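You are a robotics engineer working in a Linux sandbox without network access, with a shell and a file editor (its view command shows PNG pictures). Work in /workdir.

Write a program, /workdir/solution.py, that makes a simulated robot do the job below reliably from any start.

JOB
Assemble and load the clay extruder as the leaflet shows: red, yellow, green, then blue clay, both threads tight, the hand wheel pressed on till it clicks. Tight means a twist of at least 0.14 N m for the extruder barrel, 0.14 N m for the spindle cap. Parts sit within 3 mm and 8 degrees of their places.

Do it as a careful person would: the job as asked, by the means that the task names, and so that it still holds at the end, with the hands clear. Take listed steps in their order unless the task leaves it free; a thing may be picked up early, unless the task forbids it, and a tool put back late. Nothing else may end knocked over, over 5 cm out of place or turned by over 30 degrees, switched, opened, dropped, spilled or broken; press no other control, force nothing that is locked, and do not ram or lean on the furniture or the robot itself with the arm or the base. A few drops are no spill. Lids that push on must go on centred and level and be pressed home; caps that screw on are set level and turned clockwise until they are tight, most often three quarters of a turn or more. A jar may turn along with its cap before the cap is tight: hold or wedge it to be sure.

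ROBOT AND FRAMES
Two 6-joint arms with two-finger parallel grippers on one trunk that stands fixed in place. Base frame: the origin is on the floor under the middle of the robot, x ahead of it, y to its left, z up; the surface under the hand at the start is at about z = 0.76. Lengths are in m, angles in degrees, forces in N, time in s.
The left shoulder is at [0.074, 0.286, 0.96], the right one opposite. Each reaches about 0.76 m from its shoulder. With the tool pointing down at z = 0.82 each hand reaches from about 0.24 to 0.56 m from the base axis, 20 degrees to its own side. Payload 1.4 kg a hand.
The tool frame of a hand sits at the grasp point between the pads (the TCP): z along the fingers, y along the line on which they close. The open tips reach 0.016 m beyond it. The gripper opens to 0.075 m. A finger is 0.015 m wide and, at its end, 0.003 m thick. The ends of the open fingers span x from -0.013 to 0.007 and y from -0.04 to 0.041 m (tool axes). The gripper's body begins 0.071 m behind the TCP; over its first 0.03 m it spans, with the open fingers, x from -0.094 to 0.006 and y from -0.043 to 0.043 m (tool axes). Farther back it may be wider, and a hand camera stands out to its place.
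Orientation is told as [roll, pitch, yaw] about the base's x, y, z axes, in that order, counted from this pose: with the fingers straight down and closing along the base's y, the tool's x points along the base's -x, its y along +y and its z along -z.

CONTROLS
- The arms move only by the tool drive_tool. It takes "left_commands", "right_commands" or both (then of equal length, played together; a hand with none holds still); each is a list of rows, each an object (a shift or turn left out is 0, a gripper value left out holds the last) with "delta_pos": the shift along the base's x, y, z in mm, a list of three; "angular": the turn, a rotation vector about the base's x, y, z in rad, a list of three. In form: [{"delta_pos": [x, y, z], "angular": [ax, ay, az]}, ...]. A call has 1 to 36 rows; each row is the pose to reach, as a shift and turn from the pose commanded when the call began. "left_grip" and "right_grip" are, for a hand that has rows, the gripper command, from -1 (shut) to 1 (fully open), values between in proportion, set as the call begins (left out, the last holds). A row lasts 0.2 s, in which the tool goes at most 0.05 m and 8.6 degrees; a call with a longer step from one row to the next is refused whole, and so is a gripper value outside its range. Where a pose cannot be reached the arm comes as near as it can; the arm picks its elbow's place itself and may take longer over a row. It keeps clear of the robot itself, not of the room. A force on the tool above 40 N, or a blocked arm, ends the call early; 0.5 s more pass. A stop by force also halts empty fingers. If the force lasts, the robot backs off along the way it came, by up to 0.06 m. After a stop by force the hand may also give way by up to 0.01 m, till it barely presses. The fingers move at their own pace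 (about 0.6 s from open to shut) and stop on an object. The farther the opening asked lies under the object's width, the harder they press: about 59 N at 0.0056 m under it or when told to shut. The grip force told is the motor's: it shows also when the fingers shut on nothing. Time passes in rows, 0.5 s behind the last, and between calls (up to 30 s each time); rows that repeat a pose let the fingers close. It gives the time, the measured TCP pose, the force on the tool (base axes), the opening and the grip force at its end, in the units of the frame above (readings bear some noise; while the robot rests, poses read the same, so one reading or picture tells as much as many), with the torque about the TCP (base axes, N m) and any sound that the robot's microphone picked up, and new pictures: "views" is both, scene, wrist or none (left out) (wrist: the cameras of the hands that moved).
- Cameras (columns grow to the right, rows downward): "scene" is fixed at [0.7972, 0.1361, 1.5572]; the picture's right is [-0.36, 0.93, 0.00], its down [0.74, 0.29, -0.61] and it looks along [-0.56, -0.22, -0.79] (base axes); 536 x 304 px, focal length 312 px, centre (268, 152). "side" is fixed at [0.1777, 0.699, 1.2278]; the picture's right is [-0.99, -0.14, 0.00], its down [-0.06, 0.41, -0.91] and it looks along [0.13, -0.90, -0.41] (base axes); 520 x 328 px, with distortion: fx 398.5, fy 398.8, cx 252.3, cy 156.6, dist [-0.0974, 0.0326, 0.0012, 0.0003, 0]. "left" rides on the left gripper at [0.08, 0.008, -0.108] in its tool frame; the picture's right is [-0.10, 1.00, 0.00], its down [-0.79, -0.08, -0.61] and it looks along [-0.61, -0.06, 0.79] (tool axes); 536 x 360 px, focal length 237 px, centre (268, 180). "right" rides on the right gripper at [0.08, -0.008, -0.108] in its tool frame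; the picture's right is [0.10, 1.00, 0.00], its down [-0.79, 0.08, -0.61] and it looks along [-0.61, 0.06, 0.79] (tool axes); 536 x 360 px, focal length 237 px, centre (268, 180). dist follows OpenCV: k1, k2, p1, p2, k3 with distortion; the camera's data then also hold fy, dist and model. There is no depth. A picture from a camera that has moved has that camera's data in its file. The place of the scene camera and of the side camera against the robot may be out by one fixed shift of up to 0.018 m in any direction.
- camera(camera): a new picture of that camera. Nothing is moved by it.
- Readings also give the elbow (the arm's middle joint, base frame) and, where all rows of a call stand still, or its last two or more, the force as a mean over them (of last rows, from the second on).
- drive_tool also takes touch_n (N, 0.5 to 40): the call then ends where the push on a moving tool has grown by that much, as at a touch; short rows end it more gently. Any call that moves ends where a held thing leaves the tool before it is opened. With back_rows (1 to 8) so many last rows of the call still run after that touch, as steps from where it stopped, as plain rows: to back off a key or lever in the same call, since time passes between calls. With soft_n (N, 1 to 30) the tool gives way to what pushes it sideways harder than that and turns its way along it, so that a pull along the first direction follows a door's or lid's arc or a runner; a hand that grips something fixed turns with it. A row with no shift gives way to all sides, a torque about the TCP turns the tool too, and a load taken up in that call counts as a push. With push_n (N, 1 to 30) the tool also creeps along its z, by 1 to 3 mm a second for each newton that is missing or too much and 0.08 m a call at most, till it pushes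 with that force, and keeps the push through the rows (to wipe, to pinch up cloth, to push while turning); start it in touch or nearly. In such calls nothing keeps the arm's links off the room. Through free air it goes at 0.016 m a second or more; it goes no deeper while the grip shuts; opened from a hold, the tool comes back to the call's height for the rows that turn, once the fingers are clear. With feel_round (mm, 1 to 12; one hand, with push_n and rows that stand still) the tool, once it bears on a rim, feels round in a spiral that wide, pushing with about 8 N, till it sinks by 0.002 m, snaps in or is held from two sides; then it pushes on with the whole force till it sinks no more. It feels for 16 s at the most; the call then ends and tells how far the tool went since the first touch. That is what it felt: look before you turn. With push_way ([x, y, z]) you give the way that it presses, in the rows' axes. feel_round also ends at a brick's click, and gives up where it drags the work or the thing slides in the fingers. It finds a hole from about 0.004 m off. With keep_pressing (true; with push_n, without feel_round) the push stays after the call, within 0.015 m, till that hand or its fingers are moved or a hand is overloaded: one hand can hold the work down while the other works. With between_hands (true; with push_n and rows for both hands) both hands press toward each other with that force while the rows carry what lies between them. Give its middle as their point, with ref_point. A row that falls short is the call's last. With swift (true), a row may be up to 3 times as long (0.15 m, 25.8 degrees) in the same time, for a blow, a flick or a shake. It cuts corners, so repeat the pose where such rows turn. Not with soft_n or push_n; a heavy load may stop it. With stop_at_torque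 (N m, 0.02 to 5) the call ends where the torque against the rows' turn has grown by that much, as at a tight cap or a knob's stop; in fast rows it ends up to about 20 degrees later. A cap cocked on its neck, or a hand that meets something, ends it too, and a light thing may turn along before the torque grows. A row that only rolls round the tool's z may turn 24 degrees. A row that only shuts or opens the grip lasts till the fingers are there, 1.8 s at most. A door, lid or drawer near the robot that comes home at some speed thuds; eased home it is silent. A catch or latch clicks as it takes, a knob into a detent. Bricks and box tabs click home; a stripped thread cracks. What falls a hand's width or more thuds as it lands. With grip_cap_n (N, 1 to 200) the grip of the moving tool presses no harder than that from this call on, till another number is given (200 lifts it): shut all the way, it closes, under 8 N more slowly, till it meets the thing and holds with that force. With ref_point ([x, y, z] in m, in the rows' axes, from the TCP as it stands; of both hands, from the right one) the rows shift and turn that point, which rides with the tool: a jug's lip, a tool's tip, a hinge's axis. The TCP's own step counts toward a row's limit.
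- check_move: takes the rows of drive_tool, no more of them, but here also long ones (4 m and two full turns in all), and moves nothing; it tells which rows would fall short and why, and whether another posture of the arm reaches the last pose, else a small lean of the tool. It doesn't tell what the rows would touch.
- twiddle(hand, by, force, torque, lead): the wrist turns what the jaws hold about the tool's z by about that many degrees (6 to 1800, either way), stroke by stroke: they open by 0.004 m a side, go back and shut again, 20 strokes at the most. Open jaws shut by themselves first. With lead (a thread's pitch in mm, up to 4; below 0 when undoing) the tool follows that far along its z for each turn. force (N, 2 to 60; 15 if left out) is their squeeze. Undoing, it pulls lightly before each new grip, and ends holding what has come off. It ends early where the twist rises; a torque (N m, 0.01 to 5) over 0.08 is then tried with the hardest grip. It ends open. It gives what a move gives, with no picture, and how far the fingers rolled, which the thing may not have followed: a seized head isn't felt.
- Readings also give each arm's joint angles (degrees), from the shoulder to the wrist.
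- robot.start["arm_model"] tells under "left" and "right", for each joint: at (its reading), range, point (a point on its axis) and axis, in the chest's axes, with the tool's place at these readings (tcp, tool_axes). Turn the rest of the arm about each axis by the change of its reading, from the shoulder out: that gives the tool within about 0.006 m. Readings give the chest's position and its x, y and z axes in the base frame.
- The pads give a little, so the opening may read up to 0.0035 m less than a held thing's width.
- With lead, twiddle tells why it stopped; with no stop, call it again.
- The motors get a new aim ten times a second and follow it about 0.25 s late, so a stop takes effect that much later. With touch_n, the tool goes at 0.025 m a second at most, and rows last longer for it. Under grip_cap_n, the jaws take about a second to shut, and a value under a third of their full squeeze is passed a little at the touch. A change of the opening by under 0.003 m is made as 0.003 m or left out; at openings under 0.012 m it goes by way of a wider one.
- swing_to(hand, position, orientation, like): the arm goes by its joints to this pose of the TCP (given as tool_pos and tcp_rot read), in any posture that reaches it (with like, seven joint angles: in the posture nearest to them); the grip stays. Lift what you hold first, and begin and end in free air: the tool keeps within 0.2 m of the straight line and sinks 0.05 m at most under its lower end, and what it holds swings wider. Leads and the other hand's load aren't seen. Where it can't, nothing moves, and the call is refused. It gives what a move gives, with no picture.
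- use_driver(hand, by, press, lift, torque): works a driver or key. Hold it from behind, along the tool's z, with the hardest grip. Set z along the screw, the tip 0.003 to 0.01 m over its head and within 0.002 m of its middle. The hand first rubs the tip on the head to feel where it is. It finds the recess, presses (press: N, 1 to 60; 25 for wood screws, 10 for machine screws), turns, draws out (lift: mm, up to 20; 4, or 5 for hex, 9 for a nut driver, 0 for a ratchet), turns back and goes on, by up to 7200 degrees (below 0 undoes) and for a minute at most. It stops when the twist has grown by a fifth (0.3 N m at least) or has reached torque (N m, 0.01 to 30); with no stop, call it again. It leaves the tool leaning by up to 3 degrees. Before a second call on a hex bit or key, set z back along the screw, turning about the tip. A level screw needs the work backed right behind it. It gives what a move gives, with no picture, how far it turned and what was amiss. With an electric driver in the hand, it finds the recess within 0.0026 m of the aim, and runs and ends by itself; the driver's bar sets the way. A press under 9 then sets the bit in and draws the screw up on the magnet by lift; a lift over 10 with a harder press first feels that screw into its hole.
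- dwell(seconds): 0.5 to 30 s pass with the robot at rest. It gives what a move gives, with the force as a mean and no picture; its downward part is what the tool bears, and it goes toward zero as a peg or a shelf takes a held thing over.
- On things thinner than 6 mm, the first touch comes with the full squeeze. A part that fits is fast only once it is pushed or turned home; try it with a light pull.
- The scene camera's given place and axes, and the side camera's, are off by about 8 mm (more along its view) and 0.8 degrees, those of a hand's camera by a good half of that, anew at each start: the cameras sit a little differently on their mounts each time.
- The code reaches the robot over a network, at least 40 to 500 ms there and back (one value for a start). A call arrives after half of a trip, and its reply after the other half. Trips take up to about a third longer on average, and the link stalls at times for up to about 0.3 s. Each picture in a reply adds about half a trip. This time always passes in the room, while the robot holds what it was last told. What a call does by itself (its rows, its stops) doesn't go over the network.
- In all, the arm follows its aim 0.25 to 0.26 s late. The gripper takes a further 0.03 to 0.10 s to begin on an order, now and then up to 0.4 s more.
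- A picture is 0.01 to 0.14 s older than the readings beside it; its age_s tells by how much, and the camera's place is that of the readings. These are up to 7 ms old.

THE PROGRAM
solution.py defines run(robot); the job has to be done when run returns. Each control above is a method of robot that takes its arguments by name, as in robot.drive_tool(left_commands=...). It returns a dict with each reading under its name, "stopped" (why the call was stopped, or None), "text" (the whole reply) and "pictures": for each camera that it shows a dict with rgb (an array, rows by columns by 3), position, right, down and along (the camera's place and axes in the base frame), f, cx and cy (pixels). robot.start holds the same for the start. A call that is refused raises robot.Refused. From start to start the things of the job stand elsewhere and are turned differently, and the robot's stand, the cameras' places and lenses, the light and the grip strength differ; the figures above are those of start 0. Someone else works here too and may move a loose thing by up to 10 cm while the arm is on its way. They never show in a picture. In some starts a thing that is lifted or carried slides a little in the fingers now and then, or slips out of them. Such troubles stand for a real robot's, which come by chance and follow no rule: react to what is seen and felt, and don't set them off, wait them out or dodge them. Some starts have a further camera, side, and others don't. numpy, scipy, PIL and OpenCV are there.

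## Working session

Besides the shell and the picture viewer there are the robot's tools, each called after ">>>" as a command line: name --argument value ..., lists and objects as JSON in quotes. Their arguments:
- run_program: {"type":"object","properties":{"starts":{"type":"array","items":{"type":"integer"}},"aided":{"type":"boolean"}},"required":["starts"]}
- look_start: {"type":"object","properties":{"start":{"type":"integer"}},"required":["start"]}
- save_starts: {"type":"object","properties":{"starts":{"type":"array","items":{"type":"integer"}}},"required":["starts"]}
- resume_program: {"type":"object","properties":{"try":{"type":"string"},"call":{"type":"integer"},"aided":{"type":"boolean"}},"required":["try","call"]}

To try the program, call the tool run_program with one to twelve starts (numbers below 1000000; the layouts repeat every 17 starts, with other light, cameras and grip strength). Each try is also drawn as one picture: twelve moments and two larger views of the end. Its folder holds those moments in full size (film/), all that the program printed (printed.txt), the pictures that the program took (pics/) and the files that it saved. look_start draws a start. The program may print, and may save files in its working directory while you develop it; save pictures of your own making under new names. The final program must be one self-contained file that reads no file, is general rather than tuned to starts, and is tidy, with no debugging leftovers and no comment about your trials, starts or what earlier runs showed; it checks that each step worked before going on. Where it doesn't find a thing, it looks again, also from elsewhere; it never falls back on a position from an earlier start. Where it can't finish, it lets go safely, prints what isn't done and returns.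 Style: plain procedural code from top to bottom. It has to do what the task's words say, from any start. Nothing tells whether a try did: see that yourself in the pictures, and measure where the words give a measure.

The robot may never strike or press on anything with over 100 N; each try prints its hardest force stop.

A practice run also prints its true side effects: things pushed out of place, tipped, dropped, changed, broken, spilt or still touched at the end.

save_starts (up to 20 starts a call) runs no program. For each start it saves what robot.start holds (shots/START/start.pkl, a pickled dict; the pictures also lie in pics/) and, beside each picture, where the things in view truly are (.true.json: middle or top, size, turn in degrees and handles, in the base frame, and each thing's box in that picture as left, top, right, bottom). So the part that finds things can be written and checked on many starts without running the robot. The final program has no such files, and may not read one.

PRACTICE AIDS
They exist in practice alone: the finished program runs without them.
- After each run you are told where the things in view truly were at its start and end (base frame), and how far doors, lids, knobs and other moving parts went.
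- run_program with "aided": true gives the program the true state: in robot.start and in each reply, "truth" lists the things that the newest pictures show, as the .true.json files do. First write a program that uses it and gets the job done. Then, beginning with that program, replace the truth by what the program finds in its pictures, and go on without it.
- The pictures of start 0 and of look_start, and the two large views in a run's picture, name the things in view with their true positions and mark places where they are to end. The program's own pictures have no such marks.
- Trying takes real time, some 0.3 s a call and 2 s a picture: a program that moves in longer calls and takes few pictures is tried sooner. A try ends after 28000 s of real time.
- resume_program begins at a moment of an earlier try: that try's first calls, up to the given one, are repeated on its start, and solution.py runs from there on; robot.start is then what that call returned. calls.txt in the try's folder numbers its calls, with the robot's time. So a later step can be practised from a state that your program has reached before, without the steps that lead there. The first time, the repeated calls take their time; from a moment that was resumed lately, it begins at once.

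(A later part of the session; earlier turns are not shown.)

```bash
cd /workdir && wc -l src/*.py exp/*.py && ls && cat build.py && cat exp/common.py exp/full.py
```

```text
   217 src/a_base.py
   231 src/b_shapes.py
   289 src/c_move.py
   208 src/d_see.py
    88 src/e_look.py
   105 src/e_survey.py
   241 src/e_t_find.py
   330 src/f_hold.py
   235 src/g_fit.py
    85 src/h_job.py
    83 exp/common.py
    36 exp/e1.py
    29 exp/e10.py
    24 exp/e11.py
    14 exp/e12.py
    10 exp/e13.py
    29 exp/e14.py
    28 exp/e15.py
    24 exp/e16.py
    20 exp/e17.py
    16 exp/e18.py
    17 exp/e19.py
    26 exp/e2.py
     9 exp/e20.py
    20 exp/e21.py
    26 exp/e22.py
    10 exp/e3.py
    20 exp/e30.py
    15 exp/e4.py
    14 exp/e5.py
    19 exp/e6.py
    21 exp/e7.py
    19 exp/e8.py
    21 exp/e9.py
    21 exp/full.py
  2600 total
__pycache__
ba.py
build.py
cl.py
dev.py
ed.py
exp
kin0.py
lg.sh
lib0.py
looks.py
mont.py
old
pics
raw.py
runs
sfm.py
shots
sm.py
solution.py
src
start0
sv.py
t1.py
t10.py
t11.py
t12.py
t13.py
t13b.py
t14.py
t15.py
t16.py
t17.py
t18.py
t19.py
t2.py
t20.py
t21.py
t22.py
t23.py
t24.py
t25.py
t26.py
t27.py
t28.py
t29.py
t3.py
t30.py
t31.py
t32.py
t33.py
t34.py
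t35.py
t36.py
t37.py
t38.py
t39.py
t4.py
t40.py
t41.py
t42.py
t43.py
t44.py
t45.py
t46.py
t47.py
t48.py
t49.py
t5.py
t50.py
t51.py
t6.py
t7.py
t8.py
t9.py
t_truth.py
v
vis0.py
z.py
import sys,glob
files=sorted(glob.glob('/workdir/src/[a-x]_*.py'))+sys.argv[1:]
open('/workdir/solution.py','w').write('\n\n'.join(open(f).read().rstrip('\n')+'\n' for f in files))
import pickle, time, json, glob, os, traceback
np.set_printoptions(precision=4,suppress=True,linewidth=170)
_print=print
def print(*a,**k):
    k.pop('file',None)
    with open('debug.txt','a') as f: _print(*a,file=f,**k)
class Rec:
    def __init__(s,robot,n0=0):
        s.robot=robot;s.Refused=robot.Refused;s.start=robot.start;s.log=[];s.truth={};s.n0=n0;s.t=0
    def __getattr__(s,name):
        def call(**k):
            r=getattr(s.robot,name)(**k)
            e={kk:v for kk,v in r.items() if kk not in('text','pictures')}
            s.log.append(dict(call=name,args=k,r=e,n=s.n0+len(s.log)+1));s.t=r.get('time_s',s.t)
            if r.get('stopped'): print('  STOP',name,r['stopped'])
            for kk in r:
                if 'out of reach' in kk: print('  REACH',len(s.log)+s.n0,r[kk])
            ex=[l for l in r['text'].split('\n') if l and not l.startswith(('left','right','chest','time_s'))]
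            ex=[l for l in ex if not l.startswith('stops so far')]
            if ex and name!='camera': print('  TEXT',ex)
            if r.get('truth'): s.truth=r['truth']
            return r
        return call
    def count(s): return s.n0+len(s.log)
def checkpoint(job,tag=''):
    n=job.robot.count();print('== checkpoint',n,tag,'t=%.0f'%job.robot.t)
    pickle.dump({k:([] if k=='views' and not tag.startswith('survey') else v) for k,v in vars(job).items() if k!='robot'},open('ck_%d.pkl'%n,'wb'))
def relink(job):
    for t in job.things:
        t.shape=dict(die=DIE,barrel=BARREL,piston=PISTON,cap=CAP,wheel=WHEEL,stand=STAND,mat=MAT,**{c:PELLET for c in COLOURS}).get(t.name)
def resume(robot,run,n):
    job=Bag(**pickle.load(open(glob.glob('/workdir/runs/%s_*/ck_%d.pkl'%(run,n))[0],'rb')));job.robot=Rec(robot,n);relink(job);refresh(job);return job
def finish(job):
    pickle.dump(job.robot.log,open('log.pkl','wb'))
def true_things(S):
    out={}
    for f in sorted(glob.glob('/workdir/shots/%d/pics/*.true.json'%(S%17))):
        for t in json.load(open(f))['things']: out[(t['name'],tuple(t['centre']))]=t
    return list(out.values())
def truth_of(job,word): return [(t['centre'],t.get('tilt'),t.get('yaw')) for t in job.robot.truth if word in t['name']]
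def ax(yaw,tilt): return heading(yaw*DEG)*np.sin(tilt*DEG)+EZ*np.cos(tilt*DEG)
_look=look
def look(job,arm,parts=(),view=None,least=SEEN):
    c=None;t=time.process_time()
    view=take_view(job,arm) if view is None else view
    n=job.robot.count();c0=view.camera;before=[world_pose(p) for p in parts]
    pickle.dump(({k:v for k,v in vars(job).items() if k not in('robot','views')},view.rgb.astype(np.uint8),view.f,arm.name,[p.name for p in parts]),open('look_%d.pkl'%n,'wb'))
    v=_look(job,arm,parts,view,least)
    print('  look',n,arm.name,{k:round(float(x),2) for k,x in v.support.items()},(twist_between(c0,v.camera)/[MM,MM,MM,DEG,DEG,DEG]).round(1),[((place_of(p)-b[:3,3])/MM).round(1) for p,b in zip(parts,before)],'%.1fs'%(time.process_time()-t))
    im=cv2.resize(v.rgb.astype(np.uint8),None,fx=2,fy=2,interpolation=cv2.INTER_CUBIC)
    for th in scenery(job)+list(parts):
        for u in project(v,seen_edges(job,v,th,world_pose(th),v.camera)[:,:3]): cv2.circle(im,(int(u[0]*2+1),int(u[1]*2+1)),1,(255,0,255),-1)
    cv2.imwrite('look_%d.jpg'%n,im[::-1,::-1,::-1]);return v
def exp_job(robot,S,poses):
    T=true_things(S);st=[t for t in T if t['name']=='extruder stand'][0]
    job=Bag(robot=Rec(robot),random=np.random.default_rng(0),cov=np.zeros((0,0)),things=[])
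    job.arms=[new_arm(job,robot.start,h) for h in HANDS]
    job.board=new_thing(job,'mat',MAT,pose([st['centre'][0]-.05,st['centre'][1],BOARD_TOP]))
    job.stand=new_thing(job,'stand',STAND,pose([*st['centre'][:2],BOARD_TOP]));job.stand.state='loose'
    new_parts(job)
    for name,m in poses.items():
        put(job,getattr(job,name),'loose',None,m,np.array([4,4,.3])*MM,np.array([1,1,8])*DEG)
    for arm in job.arms:
        v=new_view(job,arm,robot.start['pictures'][arm.name]);accept(job,v,search(job,v,new_fit(job,v,[arm]),(5,3,2)))
    return job
def calibrate(job,arm,N=4):
    Q=viewpoints(job,arm,place_of(job.stand)+[0,0,.02],.2,.33);Q=Q[(tool_pose(arm,Q)@arm.camera.pose)[:,2,3]>.93];Q=Q[tool_pose(arm,Q)[:,2,3]>.9]
    done=[]
    for i in range(N):
        q=Q[np.argmax(np.min([norm((Q-d)*[2,1,1,1,1,.5]) for d in done],0))] if done else Q[np.argmin(abs(Q[:,4:]).sum(1))]
        done.append(q);travel(job,arm,q);print('err',((arm.q-q)/DEG).round(1));look(job,arm)
    travel(job,arm,rest_joints(arm))
POSES10=dict(die=pose([.332,-.037,.7745]),red=pose([.436,-.088,.778]),yellow=pose([.342,.085,.778]),green=pose([.303,.038,.778]),blue=pose([.335,.146,.778]),
  piston=pose([.362,.293,.776]),wheel=pose([.351,-.278,.782]),barrel=along_axis([.416,.244,.788],ax(88,95)),cap=along_axis([.512,-.156,.783],ax(75,107)))
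def show(job,arm,tag):
    r=job.reading;print(tag,'q',(arm.q/DEG).round(1),'F',r.get(arm.name+'_mean force',r[arm.name+'_force']),'T',r[arm.name+'_ft_torque'],'w',arm.opening,'tcp',place_of(arm),'hd',round(bearing(tool_pose(arm)[:3,2]-tool_pose(arm)[:3,0])/DEG,1))

def refresh(job):
    j=Bag(cov=np.zeros((0,0)),things=[]);new_parts(j)
    for a,b in zip(job.parts,j.parts):
        for k,v in vars(b).items():
            if k not in('pose','parent','slots','state') and (not hasattr(a,k) or k in('width','squeeze','bare','waist','pad','entry','home','rest_tilts')): setattr(a,k,v)
def oops(): print(traceback.format_exc());_print(traceback.format_exc()[-400:])
_run,_persist,_mount,_new_job,_regroup=run,persist,mount,new_job,regroup
JOB=[];TROUBLES=[];LIMIT=5
class Enough(Exception): pass
def new_job(robot):
    JOB.append(_new_job(robot));return JOB[0]
def logged(step,job,part,*a):
    try: return step(job,part,*a)
    except Trouble as e:
        print('!! TROUBLE',job.robot.count(),'t=%.0f'%job.robot.t,part.name,e,[f.name for f in traceback.extract_tb(e.__traceback__)][1:])
        TROUBLES.append(e)
        if len(TROUBLES)>=LIMIT: raise Enough()
        raise
def mount(job,part):
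    checkpoint(job,'mount '+part.name+' '+part.state);return logged(_mount,job,part)
def regroup(job,part,attempt): return logged(_regroup,job,part,attempt)
def run(robot):
    r=Rec(robot)
    try: _run(r)
    except Enough: pass
    except Exception: oops()
    finish(JOB[0]);print('== end t=%.0f cpu=%.0f'%(r.t,time.process_time()))
```

```bash
cd /workdir && cat src/a_base.py src/b_shapes.py
```

```text
"""Assemble and load the clay extruder with two soft arms and their hand cameras."""
from types import SimpleNamespace as Bag

import cv2
import numpy as np
from scipy.linalg import block_diag
from scipy.spatial import ConvexHull
from scipy.spatial.transform import Rotation

# ---------------------------------------------------------------- geometry

EX, EY, EZ = np.eye(3)
DEG = np.pi / 180
MM = 0.001


class Trouble(Exception):
    """A step did not work out."""


def norm(v):
    return np.linalg.norm(v, axis=-1)


def unit(v):
    return v / (np.linalg.norm(v, axis=-1, keepdims=True) + 1e-12)


def level(v):
    return v * np.array([1, 1, 0])


def heading(angle):
    return np.array([np.cos(angle), np.sin(angle), 0])


def bearing(v):
    return np.arctan2(v[..., 1], v[..., 0])


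def wrapped(angle):
    return (angle + np.pi) % (2 * np.pi) - np.pi


def angle_between(a, b):
    return np.arccos(np.clip((unit(a) * unit(b)).sum(-1), -1, 1))


def turn(vector):
    return Rotation.from_rotvec(vector).as_matrix()


def turn_vector(matrix):
    return Rotation.from_matrix(matrix).as_rotvec()


def least_turn(a, b):
    """The smallest rotation vector that takes direction a to direction b."""
    across = np.cross(a, b)
    return (unit(across) if norm(across) > 1e-9 else EX) * angle_between(a, b)


def pose(position=(0, 0, 0), rotation=np.eye(3)):
    matrix = np.tile(np.eye(4), np.broadcast_shapes(np.shape(position)[:-1], rotation.shape[:-2]) + (1, 1))
    matrix[..., :3, :3], matrix[..., :3, 3] = rotation, position
    return matrix


def along_axis(position, axis):
    return pose(position, turn(least_turn(EZ, axis)))


def inverse(matrix):
    return pose(-matrix[:3, :3].T @ matrix[:3, 3], matrix[:3, :3].T)


def apply(matrix, points):
    return np.asarray(points) @ matrix[:3, :3].T + matrix[:3, 3]


def shifted(matrix, shift):
    return pose(matrix[..., :3, 3] + shift, matrix[..., :3, :3])


def twisted(matrix, twist):
    """The pose shifted by twist[:3] and turned about its own origin by twist[3:]."""
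    return pose(matrix[:3, 3] + twist[..., :3], turn(twist[..., 3:]) @ matrix[:3, :3])


def twist_between(a, b):
    return np.r_[b[:3, 3] - a[:3, 3], turn_vector(b[:3, :3] @ a[:3, :3].T)]


def swung(matrix, pivot, vector):
    """The pose turned about a point."""
    rotation = turn(vector)
    return pose(pivot - rotation @ pivot, rotation) @ matrix


def carried_twist(axes, lever):
    """How a twist, told in these axes, shifts and turns the point at the end of the lever."""
    return np.block([[axes, np.cross(axes.T, lever).T], [np.zeros((3, 3)), axes]])


def hull(points):
    """A convex solid as the planes round it."""
    return np.unique(ConvexHull(points).equations.round(6), axis=0)


def box(x, y, z):
    return hull([(a * MM, b * MM, c * MM) for a in x for b in y for c in z])


def drum(radius, bottom, top):
    return hull([(heading(a) * radius + EZ * z) * MM for a in np.arange(16) * np.pi / 8 for z in (bottom, top)])


def distance_to(solids, points):
    return np.min([(points @ planes[:, :3].T + planes[:, 3]).max(-1) for planes in solids], 0)


def free_share(solids, eye, points, margin):
    """How much of the way from the eye to each point lies before the solids, grown by the margin."""
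    shares = np.ones(len(points))
    for planes in solids:
        slope = (points - eye) @ planes[:, :3].T + 1e-12
        crossing = (margin - planes[:, 3] - planes[:, :3] @ eye) / slope
        entry = np.where(slope < 0, crossing, 0).max(1)
        shares = np.where(entry < np.minimum(np.where(slope > 0, crossing, 1).min(1), shares), entry, shares)
    return shares


# ---------------------------------------------------------------- arms

HANDS = ("left", "right")
SIDE = {"left": 1, "right": -1}
DOWN = np.diag([-1.0, 1.0, -1.0])
LINKS = np.array([[0, 0, 0], [0.02, 0, 0], [0, 0, 0.264], [0.245, 0, 0.06], [0, 0, -0.074], [0, 0, 0]])
TOOL = pose((-0.044, 0, -0.1663), DOWN)
LINK_POSES = [pose(link) for link in LINKS] + [TOOL]
JOINT_AXES = (2, 1, 1, 1, 0, 2)
Q_LOW = np.array([-110, -80, -54, -173, -86, -116]) * DEG
Q_HIGH = np.array([110, 110, 83, -3, 86, 116]) * DEG
Q_SPARE = np.array([3, 3, 10, 5, 3, 3]) * DEG


def tool_rotation(yaw, lean):
    """Fingers that close level and lean from straight down toward the heading yaw."""
    return turn(np.multiply.outer(yaw, EZ)) @ turn(np.multiply.outer(lean, -EY)) @ DOWN


def read_pose(reading, hand):
    rotation = Rotation.from_euler("xyz", reading[hand + "_tcp_rot"], degrees=True).as_matrix()
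    return pose(reading[hand + "_tool_pos"], rotation @ DOWN)


def camera_pose(picture):
    u, _, v = np.linalg.svd(np.array([picture["right"], picture["down"], picture["along"]]).T)
    return pose(picture["position"], u @ v)


def frames(arm, q, true=True):
    """Poses of the six joints and the tool, truly or as read, for one set of joint angles or many."""
    q = np.asarray(q) + (arm.flaws[-6:] if true else 0)
    chain, matrix = [], pose(arm.base)
    for j, link in enumerate(arm.links if true else LINK_POSES):
        matrix = matrix @ link
        if j < 6:
            a, b = (JOINT_AXES[j] + 1) % 3, (JOINT_AXES[j] + 2) % 3
            joint = np.tile(np.eye(4), q.shape[:-1] + (1, 1))
            joint[..., a, a] = joint[..., b, b] = np.cos(q[..., j])
            joint[..., b, a] = np.sin(q[..., j])
            joint[..., a, b] = -joint[..., b, a]
            matrix = matrix @ joint
        chain.append(matrix)
    return chain


def tool_pose(arm, q=None):
    return frames(arm, arm.q if q is None else q)[6]


def jacobian(arm, point, q=None):
    """Shift of a point on the hand, and the hand's turn, for each joint's turn."""
    return np.array([np.r_[np.cross(frame[:3, axis], point - frame[:3, 3]), frame[:3, axis]]
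                     for frame, axis in zip(frames(arm, arm.q if q is None else q), JOINT_AXES)]).T


def ideal_joints(arm, target):
    """Joint angles of the flawless arm for tool poses; beyond its reach the elbow is straight."""
    wrist = target @ inverse(TOOL)
    m, w = wrist[..., :3, :3], wrist[..., :3, 3] - arm.base
    swing = bearing(w)
    c, s = np.cos(swing)[..., None], np.sin(swing)[..., None]
    ahead, aside = c * m[..., 0, :] + s * m[..., 1, :], c * m[..., 1, :] - s * m[..., 0, :]
    pitch = np.arctan2(ahead[..., 2], m[..., 2, 2])
    x = norm(w[..., :2]) - LINKS[1, 0] - LINKS[4, 2] * np.sin(pitch)
    z = w[..., 2] - LINKS[4, 2] * np.cos(pitch)
    upper, fore = LINKS[2, 2], norm(LINKS[3])
    bend = np.arccos(np.clip((x * x + z * z - upper ** 2 - fore ** 2) / (2 * upper * fore), -1, 1))
    shoulder = np.arctan2(x, z) - np.arctan2(fore * np.sin(bend), upper + fore * np.cos(bend))
    elbow = bend - np.arctan2(LINKS[3, 0], LINKS[3, 2])
    return np.stack([swing, shoulder, elbow, pitch - shoulder - elbow,
                     -np.arcsin(np.clip(aside[..., 2], -1, 1)), np.arctan2(aside[..., 0], aside[..., 1])], -1)


def slack(q):
    """How far the joints are from their nearest limit."""
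    return np.minimum(q - Q_LOW, Q_HIGH - q).min(-1)


def joints_for(arm, target):
    """Joint readings that bring the true tool to each target, and their slack (below 0: out of reach)."""
    q = ideal_joints(arm, target)
    for _ in range(5):
        q = ideal_joints(arm, target @ np.linalg.inv(tool_pose(arm, q)) @ frames(arm, q, False)[6])
    return q, np.where(norm((tool_pose(arm, q) - target)[..., :3, 3]) < MM, slack(q), -1)
# ---------------------------------------------------------------- shapes

BOARD_TOP, TABLE_TOP = 0.769, 0.760
BOARD_HALF, MAT_HALF = (0.150, 0.300), (0.1456, 0.296)
STAND_ON_BOARD = np.array([0.05, 0, 0])
BRIDGE_TOP, BOSS_TOP = 0.046, 0.060


def turned_shape(outlines, drums, rims, paint, dark, heart=0):
    """A round part, in mm about its middle: outlines of (radius, height, 1 for a mark), opaque drums,
    the rims on which it can rest, and the height at which it shows its colour."""
    outlines = [np.array([(point + (0,))[:3] for point in outline]) * [MM, MM, 1] for outline in outlines]
    corners = np.vstack(outlines)
    heights = np.linspace(corners[:, 1].min(), corners[:, 1].max(), 2 + int(np.ptp(corners[:, 1]) / 0.012))
    heights = (heights[1:] + heights[:-1]) / 2
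    radii = [max([r for r, bottom, top in drums if bottom - 5 < z / MM < top + 5], default=14) for z in heights]
    return Bag(outlines=outlines, solids=[drum(*d) for d in drums], glass=[], half=-min(d[1] for d in drums) * MM,
               balls=np.c_[heights[:, None] * EZ, np.array(radii) * MM], rims=np.array(rims) * MM, heart=heart * MM, paint=np.array(paint), dark=np.array(dark))


def plug_shape(radius, half, outlines, paint, dark):
    return turned_shape(outlines, [(radius, 1.1 - half, half - 1.1), (radius - 1.1, -half, half)], [(radius, -half), (radius, half)],
 paint + [(r, -z) for r, z in paint], dark + [(r, -z) for r, z in dark])


PELLET = plug_shape(9.3, 8.9, [[(0, -8.9), (8.1, -8.9), (9.3, -7.7), (9.3, 7.7), (8.1, 8.9), (0, 8.9)]], [(2, 8.9), (6, 8.9), (9.3, 3)], [(30, 0)])
DIE = plug_shape(10.6, 5.5, [[(3, -5.4), (3.3, -5.4, 1), (10.5, -5.2, 1), (10.5, 5.2, 1), (3.3, 5.4, 1), (3, 5.4)]], [(7, 5.5)], [(0.8, 5.5)])
PISTON = plug_shape(9.6, 7, [[(0, -6.7), (9.4, -6.7, 1), (9.4, 6.7, 1), (0, 6.7)], [(9.8, -2), (9.8, -1.4, 1), (9.8, 1.4, 1), (9.8, 2)]], [(2, 7), (6, 7), (9.6, 4.3)], [(9.8, 0)])
BARREL = turned_shape([[(19, -54), (21.4, -54, 1), (22, -53.4), (22, -39.9, 1), (19, -39.9)],
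                       [(13, 33.8), (14.1, 33.8, 1), (14.1, 41, 1), (13, 41)],
                       [(14, -30), (14, 33)], [(13.8, 47), (13.8, 53.5), (11, 53.5)]], [(22, -54, -39.9), (14.1, 33.8, 41)],
                      [(22, -54), (22, -40)] + [(14, z) for z in range(-26, 55, 16)], [(22, -50), (22, -44), (14.1, 37.4)], [(22, -61), (22, -31)], -47)
CAP = turned_shape([[(14.4, -30), (14.4, -35.8, 1), (18.8, -35.8), (19.8, -34.8, 1), (19.7, -19.3), (18.6, -18.1), (4.5, -18.2),
                     (4.5, 23.8), (3.8, 23.8), (3.8, 35), (3, 35.8), (0, 35.8)]], [(19.8, -34.7, -19.3), (18.8, -35.8, -18.2), (4.4, -18, 36)],
                   [(19.8, -35.8), (19.8, -18.5), (4.5, 0), (4.5, 12), (4.5, 24), (3.8, 35.8)], [(19.8, -31), (19.8, -23), (17, -35.8), (12, -18.2)], [(30, -27)], -27)
WHEEL = turned_shape([[(0, -13), (12, -13), (12.5, -12.5), (12.5, 0), (20, 0), (21.5, 1.8), (21.5, 10.5), (19.8, 12.2), (0, 12.2)]],
                     [(12.5, -13, 0), (21.5, 1.8, 10.5), (19.8, 0, 12.2)], [(12.5, -13), (21.5, 1), (21.5, 12.2)], [(7, 12.2), (16, 12.2), (21.5, 6), (12.5, -7), (7, -13)], [(30, 6)], 6)
BARREL.glass = [drum(19, -40, -30), drum(14, -30, 54)]
STAND = Bag(glass=[], solids=[box((-50, 50), (-60, 60), (0, 11.5)), box((-24.5, 24.5), (-45.6, 45.6), (0, 46)), drum(15, 46, 60)])
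BOSS_SIDE = np.array([(15, 47, 0), (15, 53, 0), (15, 59, 0)]) * MM
MAT = Bag(solids=[])

FINGER_EDGES = np.array([[(6.2, 2.8, 13.9), (6.2, 7.4, -12.1)], [(6.5, 8.3, -15.1), (6.4, 22.0, -47.5)],
                         [(-5.2, -0.3, 14.5), (-44.5, 1.8, -29.2)], [(5.6, 1.0, 15.0), (5.7, 2.0, 15.1)]]) * MM
FINGER_PIECES = np.array([[(x, y, z) for xs, ys, z in cuts for x in xs for y in ys] for cuts in (
    [((6, -4.5), (0, 2.5), 15.3), ((6.3, -30), (0.5, 7.6), -13)],
    [((6.3, -30), (0.5, 7.6), -13), ((6.5, -80), (3.5, 30), -66)])]) * MM
FINGER = [hull(piece) for piece in FINGER_PIECES]
PALM = [box((-94, 7), (-46, 46), (-110, -62)), box((-80, -8), (-36, 36), (-200, -110))]
FINGER_BALLS = np.array([[2.5, 1.5, 13, 3], [-2, 1.5, 12.5, 3.5], [1, 2, 4, 5], [-9, 2, 3, 5], [-1, 3, -10, 7],
                         [-19, 3, -11, 7], [-4, 6, -28, 10], [-31, 5, -29, 10], [-8, 13, -50, 14], [-48, 12, -52, 15],
                         [-8, 14, -68, 15], [-72, 12, -70, 16]]) * MM
PALM_BALLS = np.array([[x, y, -90, 24] for x in (-16, -44, -72) for y in (-24, 24)]
                      + [[x, y, -77, 10] for x in (0, -88) for y in (-37, 0, 37)]
                      + [[-44, 0, -125, 38], [-44, 0, -170, 46], [83, 0, -112, 20], [52, 0, -125, 10],
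                         [22, 0, -130, 12]]) * MM


def line_edge(a, b, count):
    """Rows of (point, direction) along a straight edge."""
    a, b = np.array(a, float), np.array(b, float)
    return np.c_[np.linspace(a, b, count + 2)[1:-1], np.tile(unit(b - a), (count, 1))]


def square_edge(x, y, z, count):
    corners = [(-x, -y, z), (-x, y, z), (x, y, z), (x, -y, z), (-x, -y, z)]
    return np.vstack([line_edge(a, b, count) for a, b in zip(corners, corners[1:])])


def ring_edge(radius, z):
    angles = np.linspace(0, 2 * np.pi, 8 + int(radius * 2600), endpoint=False)
    c, s = np.cos(angles), np.sin(angles)
    return np.c_[radius * c, radius * s, z + 0 * c, -s, c, 0 * c]


def facing(eye, edges):
    """Which edges of a level outline round the z axis lie on the eye's side."""
    outward = np.cross(edges[:, 3:], EZ)
    return (outward * edges[:, :3]).sum(1) * (outward * (eye - edges[:, :3])).sum(1) > 0


def stand_edges(eye):
    foot, plate = square_edge(0.0492, 0.0592, 0.0006, 24), square_edge(0.0493, 0.0594, 0.0109, 24)
    rim = ring_edge(0.0147, 0.0595)
    return np.vstack([foot[facing(eye, foot)], plate[~facing(eye, plate)], square_edge(0.0241, 0.045, 0.0457, 20),
                      rim[~facing(eye, rim)], ring_edge(0.0113, 0.0595), turned_edges(BOSS_SIDE, eye)])


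def turned_edges(outline, eye):
    """The silhouette of an outline turned about the z axis, and the marks on it that face the eye."""
    points, edges = outline[:, :2], [np.zeros((0, 6))]
    normals = np.diff(points, axis=0)[:, ::-1] * [1, -1]
    for (radius, z), mark, before, after in zip(points[1:], outline[1:, 2], normals, normals[1:]):
        ring = ring_edge(radius, z)
        sight = np.c_[ring[:, :2] @ eye[:2] / radius - radius, eye[2] - ring[:, 2]]
        if mark:
            edges.append(ring[(sight @ before > 0) | (sight @ after > 0)])
        elif before[0] * after[1] > before[1] * after[0]:
            edges.append(ring[(sight @ before > 0) != (sight @ after > 0)])
    for (radius, bottom), (other, top) in zip(points, points[1:]):
        if abs(radius - other) < 1e-4 and top - bottom > 3.5 * MM and norm(eye[:2]) > radius:
            for side in (-1, 1):
                foot = radius * heading(bearing(eye) + side * np.arccos(radius / norm(eye[:2])))
                edges.append(line_edge(foot + EZ * bottom, foot + EZ * top, int(((top - bottom) / MM) ** 0.75)))
    return np.vstack(edges)


def finger_edges(opening):
    edges = np.vstack([line_edge(a + EY * opening / 2, b + EY * opening / 2, count)
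                       for (a, b), count in zip(FINGER_EDGES, (14, 16, 18, 3))])
    return np.vstack([edges, edges * [1, -1, 1, 1, -1, 1]])


def hand_solids(opening):
    finger = [planes - np.outer(planes[:, 1] * opening / 2, [0, 0, 0, 1]) for planes in FINGER]
    return finger + [planes * [1, -1, 1, 1] for planes in finger] + PALM


def placed(matrix, edges):
    return np.c_[apply(matrix, edges[:, :3]), edges[:, 3:] @ matrix[:3, :3].T]


# ---------------------------------------------------------------- what is known, and how well

JOINT_PLAY = np.array([0.2, 0.2, 0.2, 0.25, 0.2, 0.2]) * DEG


def new_slots(job, spreads):
    """Room in the one covariance that ties together the arms' flaws and the places of all things."""
    job.cov = block_diag(job.cov, np.diag(np.square(spreads)))
    return slice(len(job.cov) - len(spreads), len(job.cov))


def new_thing(job, name, shape, matrix, parent=None, spreads=np.zeros(6)):
    thing = Bag(name=name, shape=shape, pose=matrix, parent=parent, slots=new_slots(job, spreads), state="lost")
    job.things.append(thing)
    return thing


def new_arm(job, start, hand):
    """An arm's flaws are a small twist in each joint and in the tool, and each joint's passing play."""
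    points = np.array(start["arm_model"][hand]["point"]) + start["chest position"]
    spreads = np.tile([1.5 * MM] * 3 + [0.5 * DEG] * 3, (8, 1))
    spreads[0] = [10 * MM] * 3 + [1.2 * DEG] * 3
    spreads[range(6), 3 + np.array(JOINT_AXES)] = np.array([1.5, 1.5, 2, 3, 3, 3]) * DEG
    spreads[7] = JOINT_PLAY
    arm = Bag(name=hand, shape=None, base=np.r_[points[0, :2], points[1, 2]], flaws=np.zeros(48), links=LINK_POSES,
              slots=new_slots(job, spreads.ravel()), held=None, adrift=False, opening=start[hand + "_gripper_width"],
              mount=inverse(read_pose(start, hand)) @ camera_pose(start["pictures"][hand]),
              drag=FRICTION.copy(), sag=np.zeros(6), kick=1.25 * FRICTION)
    arm.camera = new_thing(job, hand + " camera", None, arm.mount, arm, [4 * MM] * 3 + [0.4 * DEG] * 3)
    arm.q = arm.aim = ideal_joints(arm, read_pose(start, hand))
    return arm


def is_arm(thing):
    return thing.name in HANDS


def world_pose(thing):
    if thing is None:
        return np.eye(4)
    return tool_pose(thing) if is_arm(thing) else world_pose(thing.parent) @ thing.pose


def place_of(thing):
    return world_pose(thing)[:3, 3]


def axis_of(thing):
    return world_pose(thing)[:3, 2]


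def sensitivity(job, thing, point):
    """How a point on the thing shifts and turns with each of the unknowns."""
    rows = np.zeros((6, len(job.cov)))
    if thing is not None and is_arm(thing):
        chain = frames(thing, thing.q)
        before = [a[:3, :3] @ link[:3, :3] for a, link in zip([np.eye(4)] + chain, thing.links)]
        rows[:, thing.slots] = np.hstack([carried_twist(axes, point - frame[:3, 3]) for axes, frame in zip(before, chain)]
                                         + [jacobian(thing, point)])
    elif thing is not None:
        rows = sensitivity(job, thing.parent, point)
        rows[:, thing.slots] = carried_twist(world_pose(thing.parent)[:3, :3], point - place_of(thing))
    return rows


def correct(job, change):
    for thing in job.things:
        thing.pose = twisted(thing.pose, change[thing.slots])
    for arm in job.arms:
        arm.flaws = arm.flaws + change[arm.slots]
        arm.links = [link @ twisted(np.eye(4), twist) for link, twist in zip(LINK_POSES, arm.flaws.reshape(8, 6))]


def doubt(job, thing, shift, tilt=0.0, axes=np.eye(3), pivot=None):
    """Allow that the thing has shifted, and turned about the pivot, by about so much along these axes of the room."""
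    back = world_pose(thing.parent)[:3, :3].T
    lever = np.zeros(3) if pivot is None else back @ (place_of(thing) - pivot)
    root = carried_twist(back @ axes, lever) * np.r_[np.broadcast_to(shift, 3), np.broadcast_to(tilt, 3)]
    job.cov[thing.slots, thing.slots] += root @ root.T


def put(job, thing, state, parent, matrix, shift, tilt, axes=np.eye(3)):
    """Start afresh from this pose of the thing in the room."""
    thing.state, thing.parent, thing.pose = state, parent, inverse(world_pose(parent)) @ matrix
    job.cov[thing.slots] = job.cov[:, thing.slots] = 0
    doubt(job, thing, shift, tilt, axes)


def note_joints(job, arm, q, least=0.0):
    """Take over new joint readings; the farther the arm has moved, the less is known of its play."""
    keep = np.exp(-(norm(q - arm.q) + least) / (15 * DEG))
    play = slice(arm.slots.stop - 6, arm.slots.stop)
    arm.q, arm.flaws = q, np.r_[arm.flaws[:-6], keep * arm.flaws[-6:]]
    job.cov[play] *= keep
    job.cov[:, play] *= keep
    job.cov[play, play] += np.diag(JOINT_PLAY ** 2) * (1 - keep ** 2)


def other_arm(job, arm):
    return job.arms[1 if arm is job.arms[0] else 0]


def among(thing, others):
    return any(thing is other for other in others)


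def present(job, skip=()):
    """The things with a body whose places are known."""
    return [thing for thing in job.things if thing.state != "lost" and thing.shape.solids and not among(thing, skip)]
```

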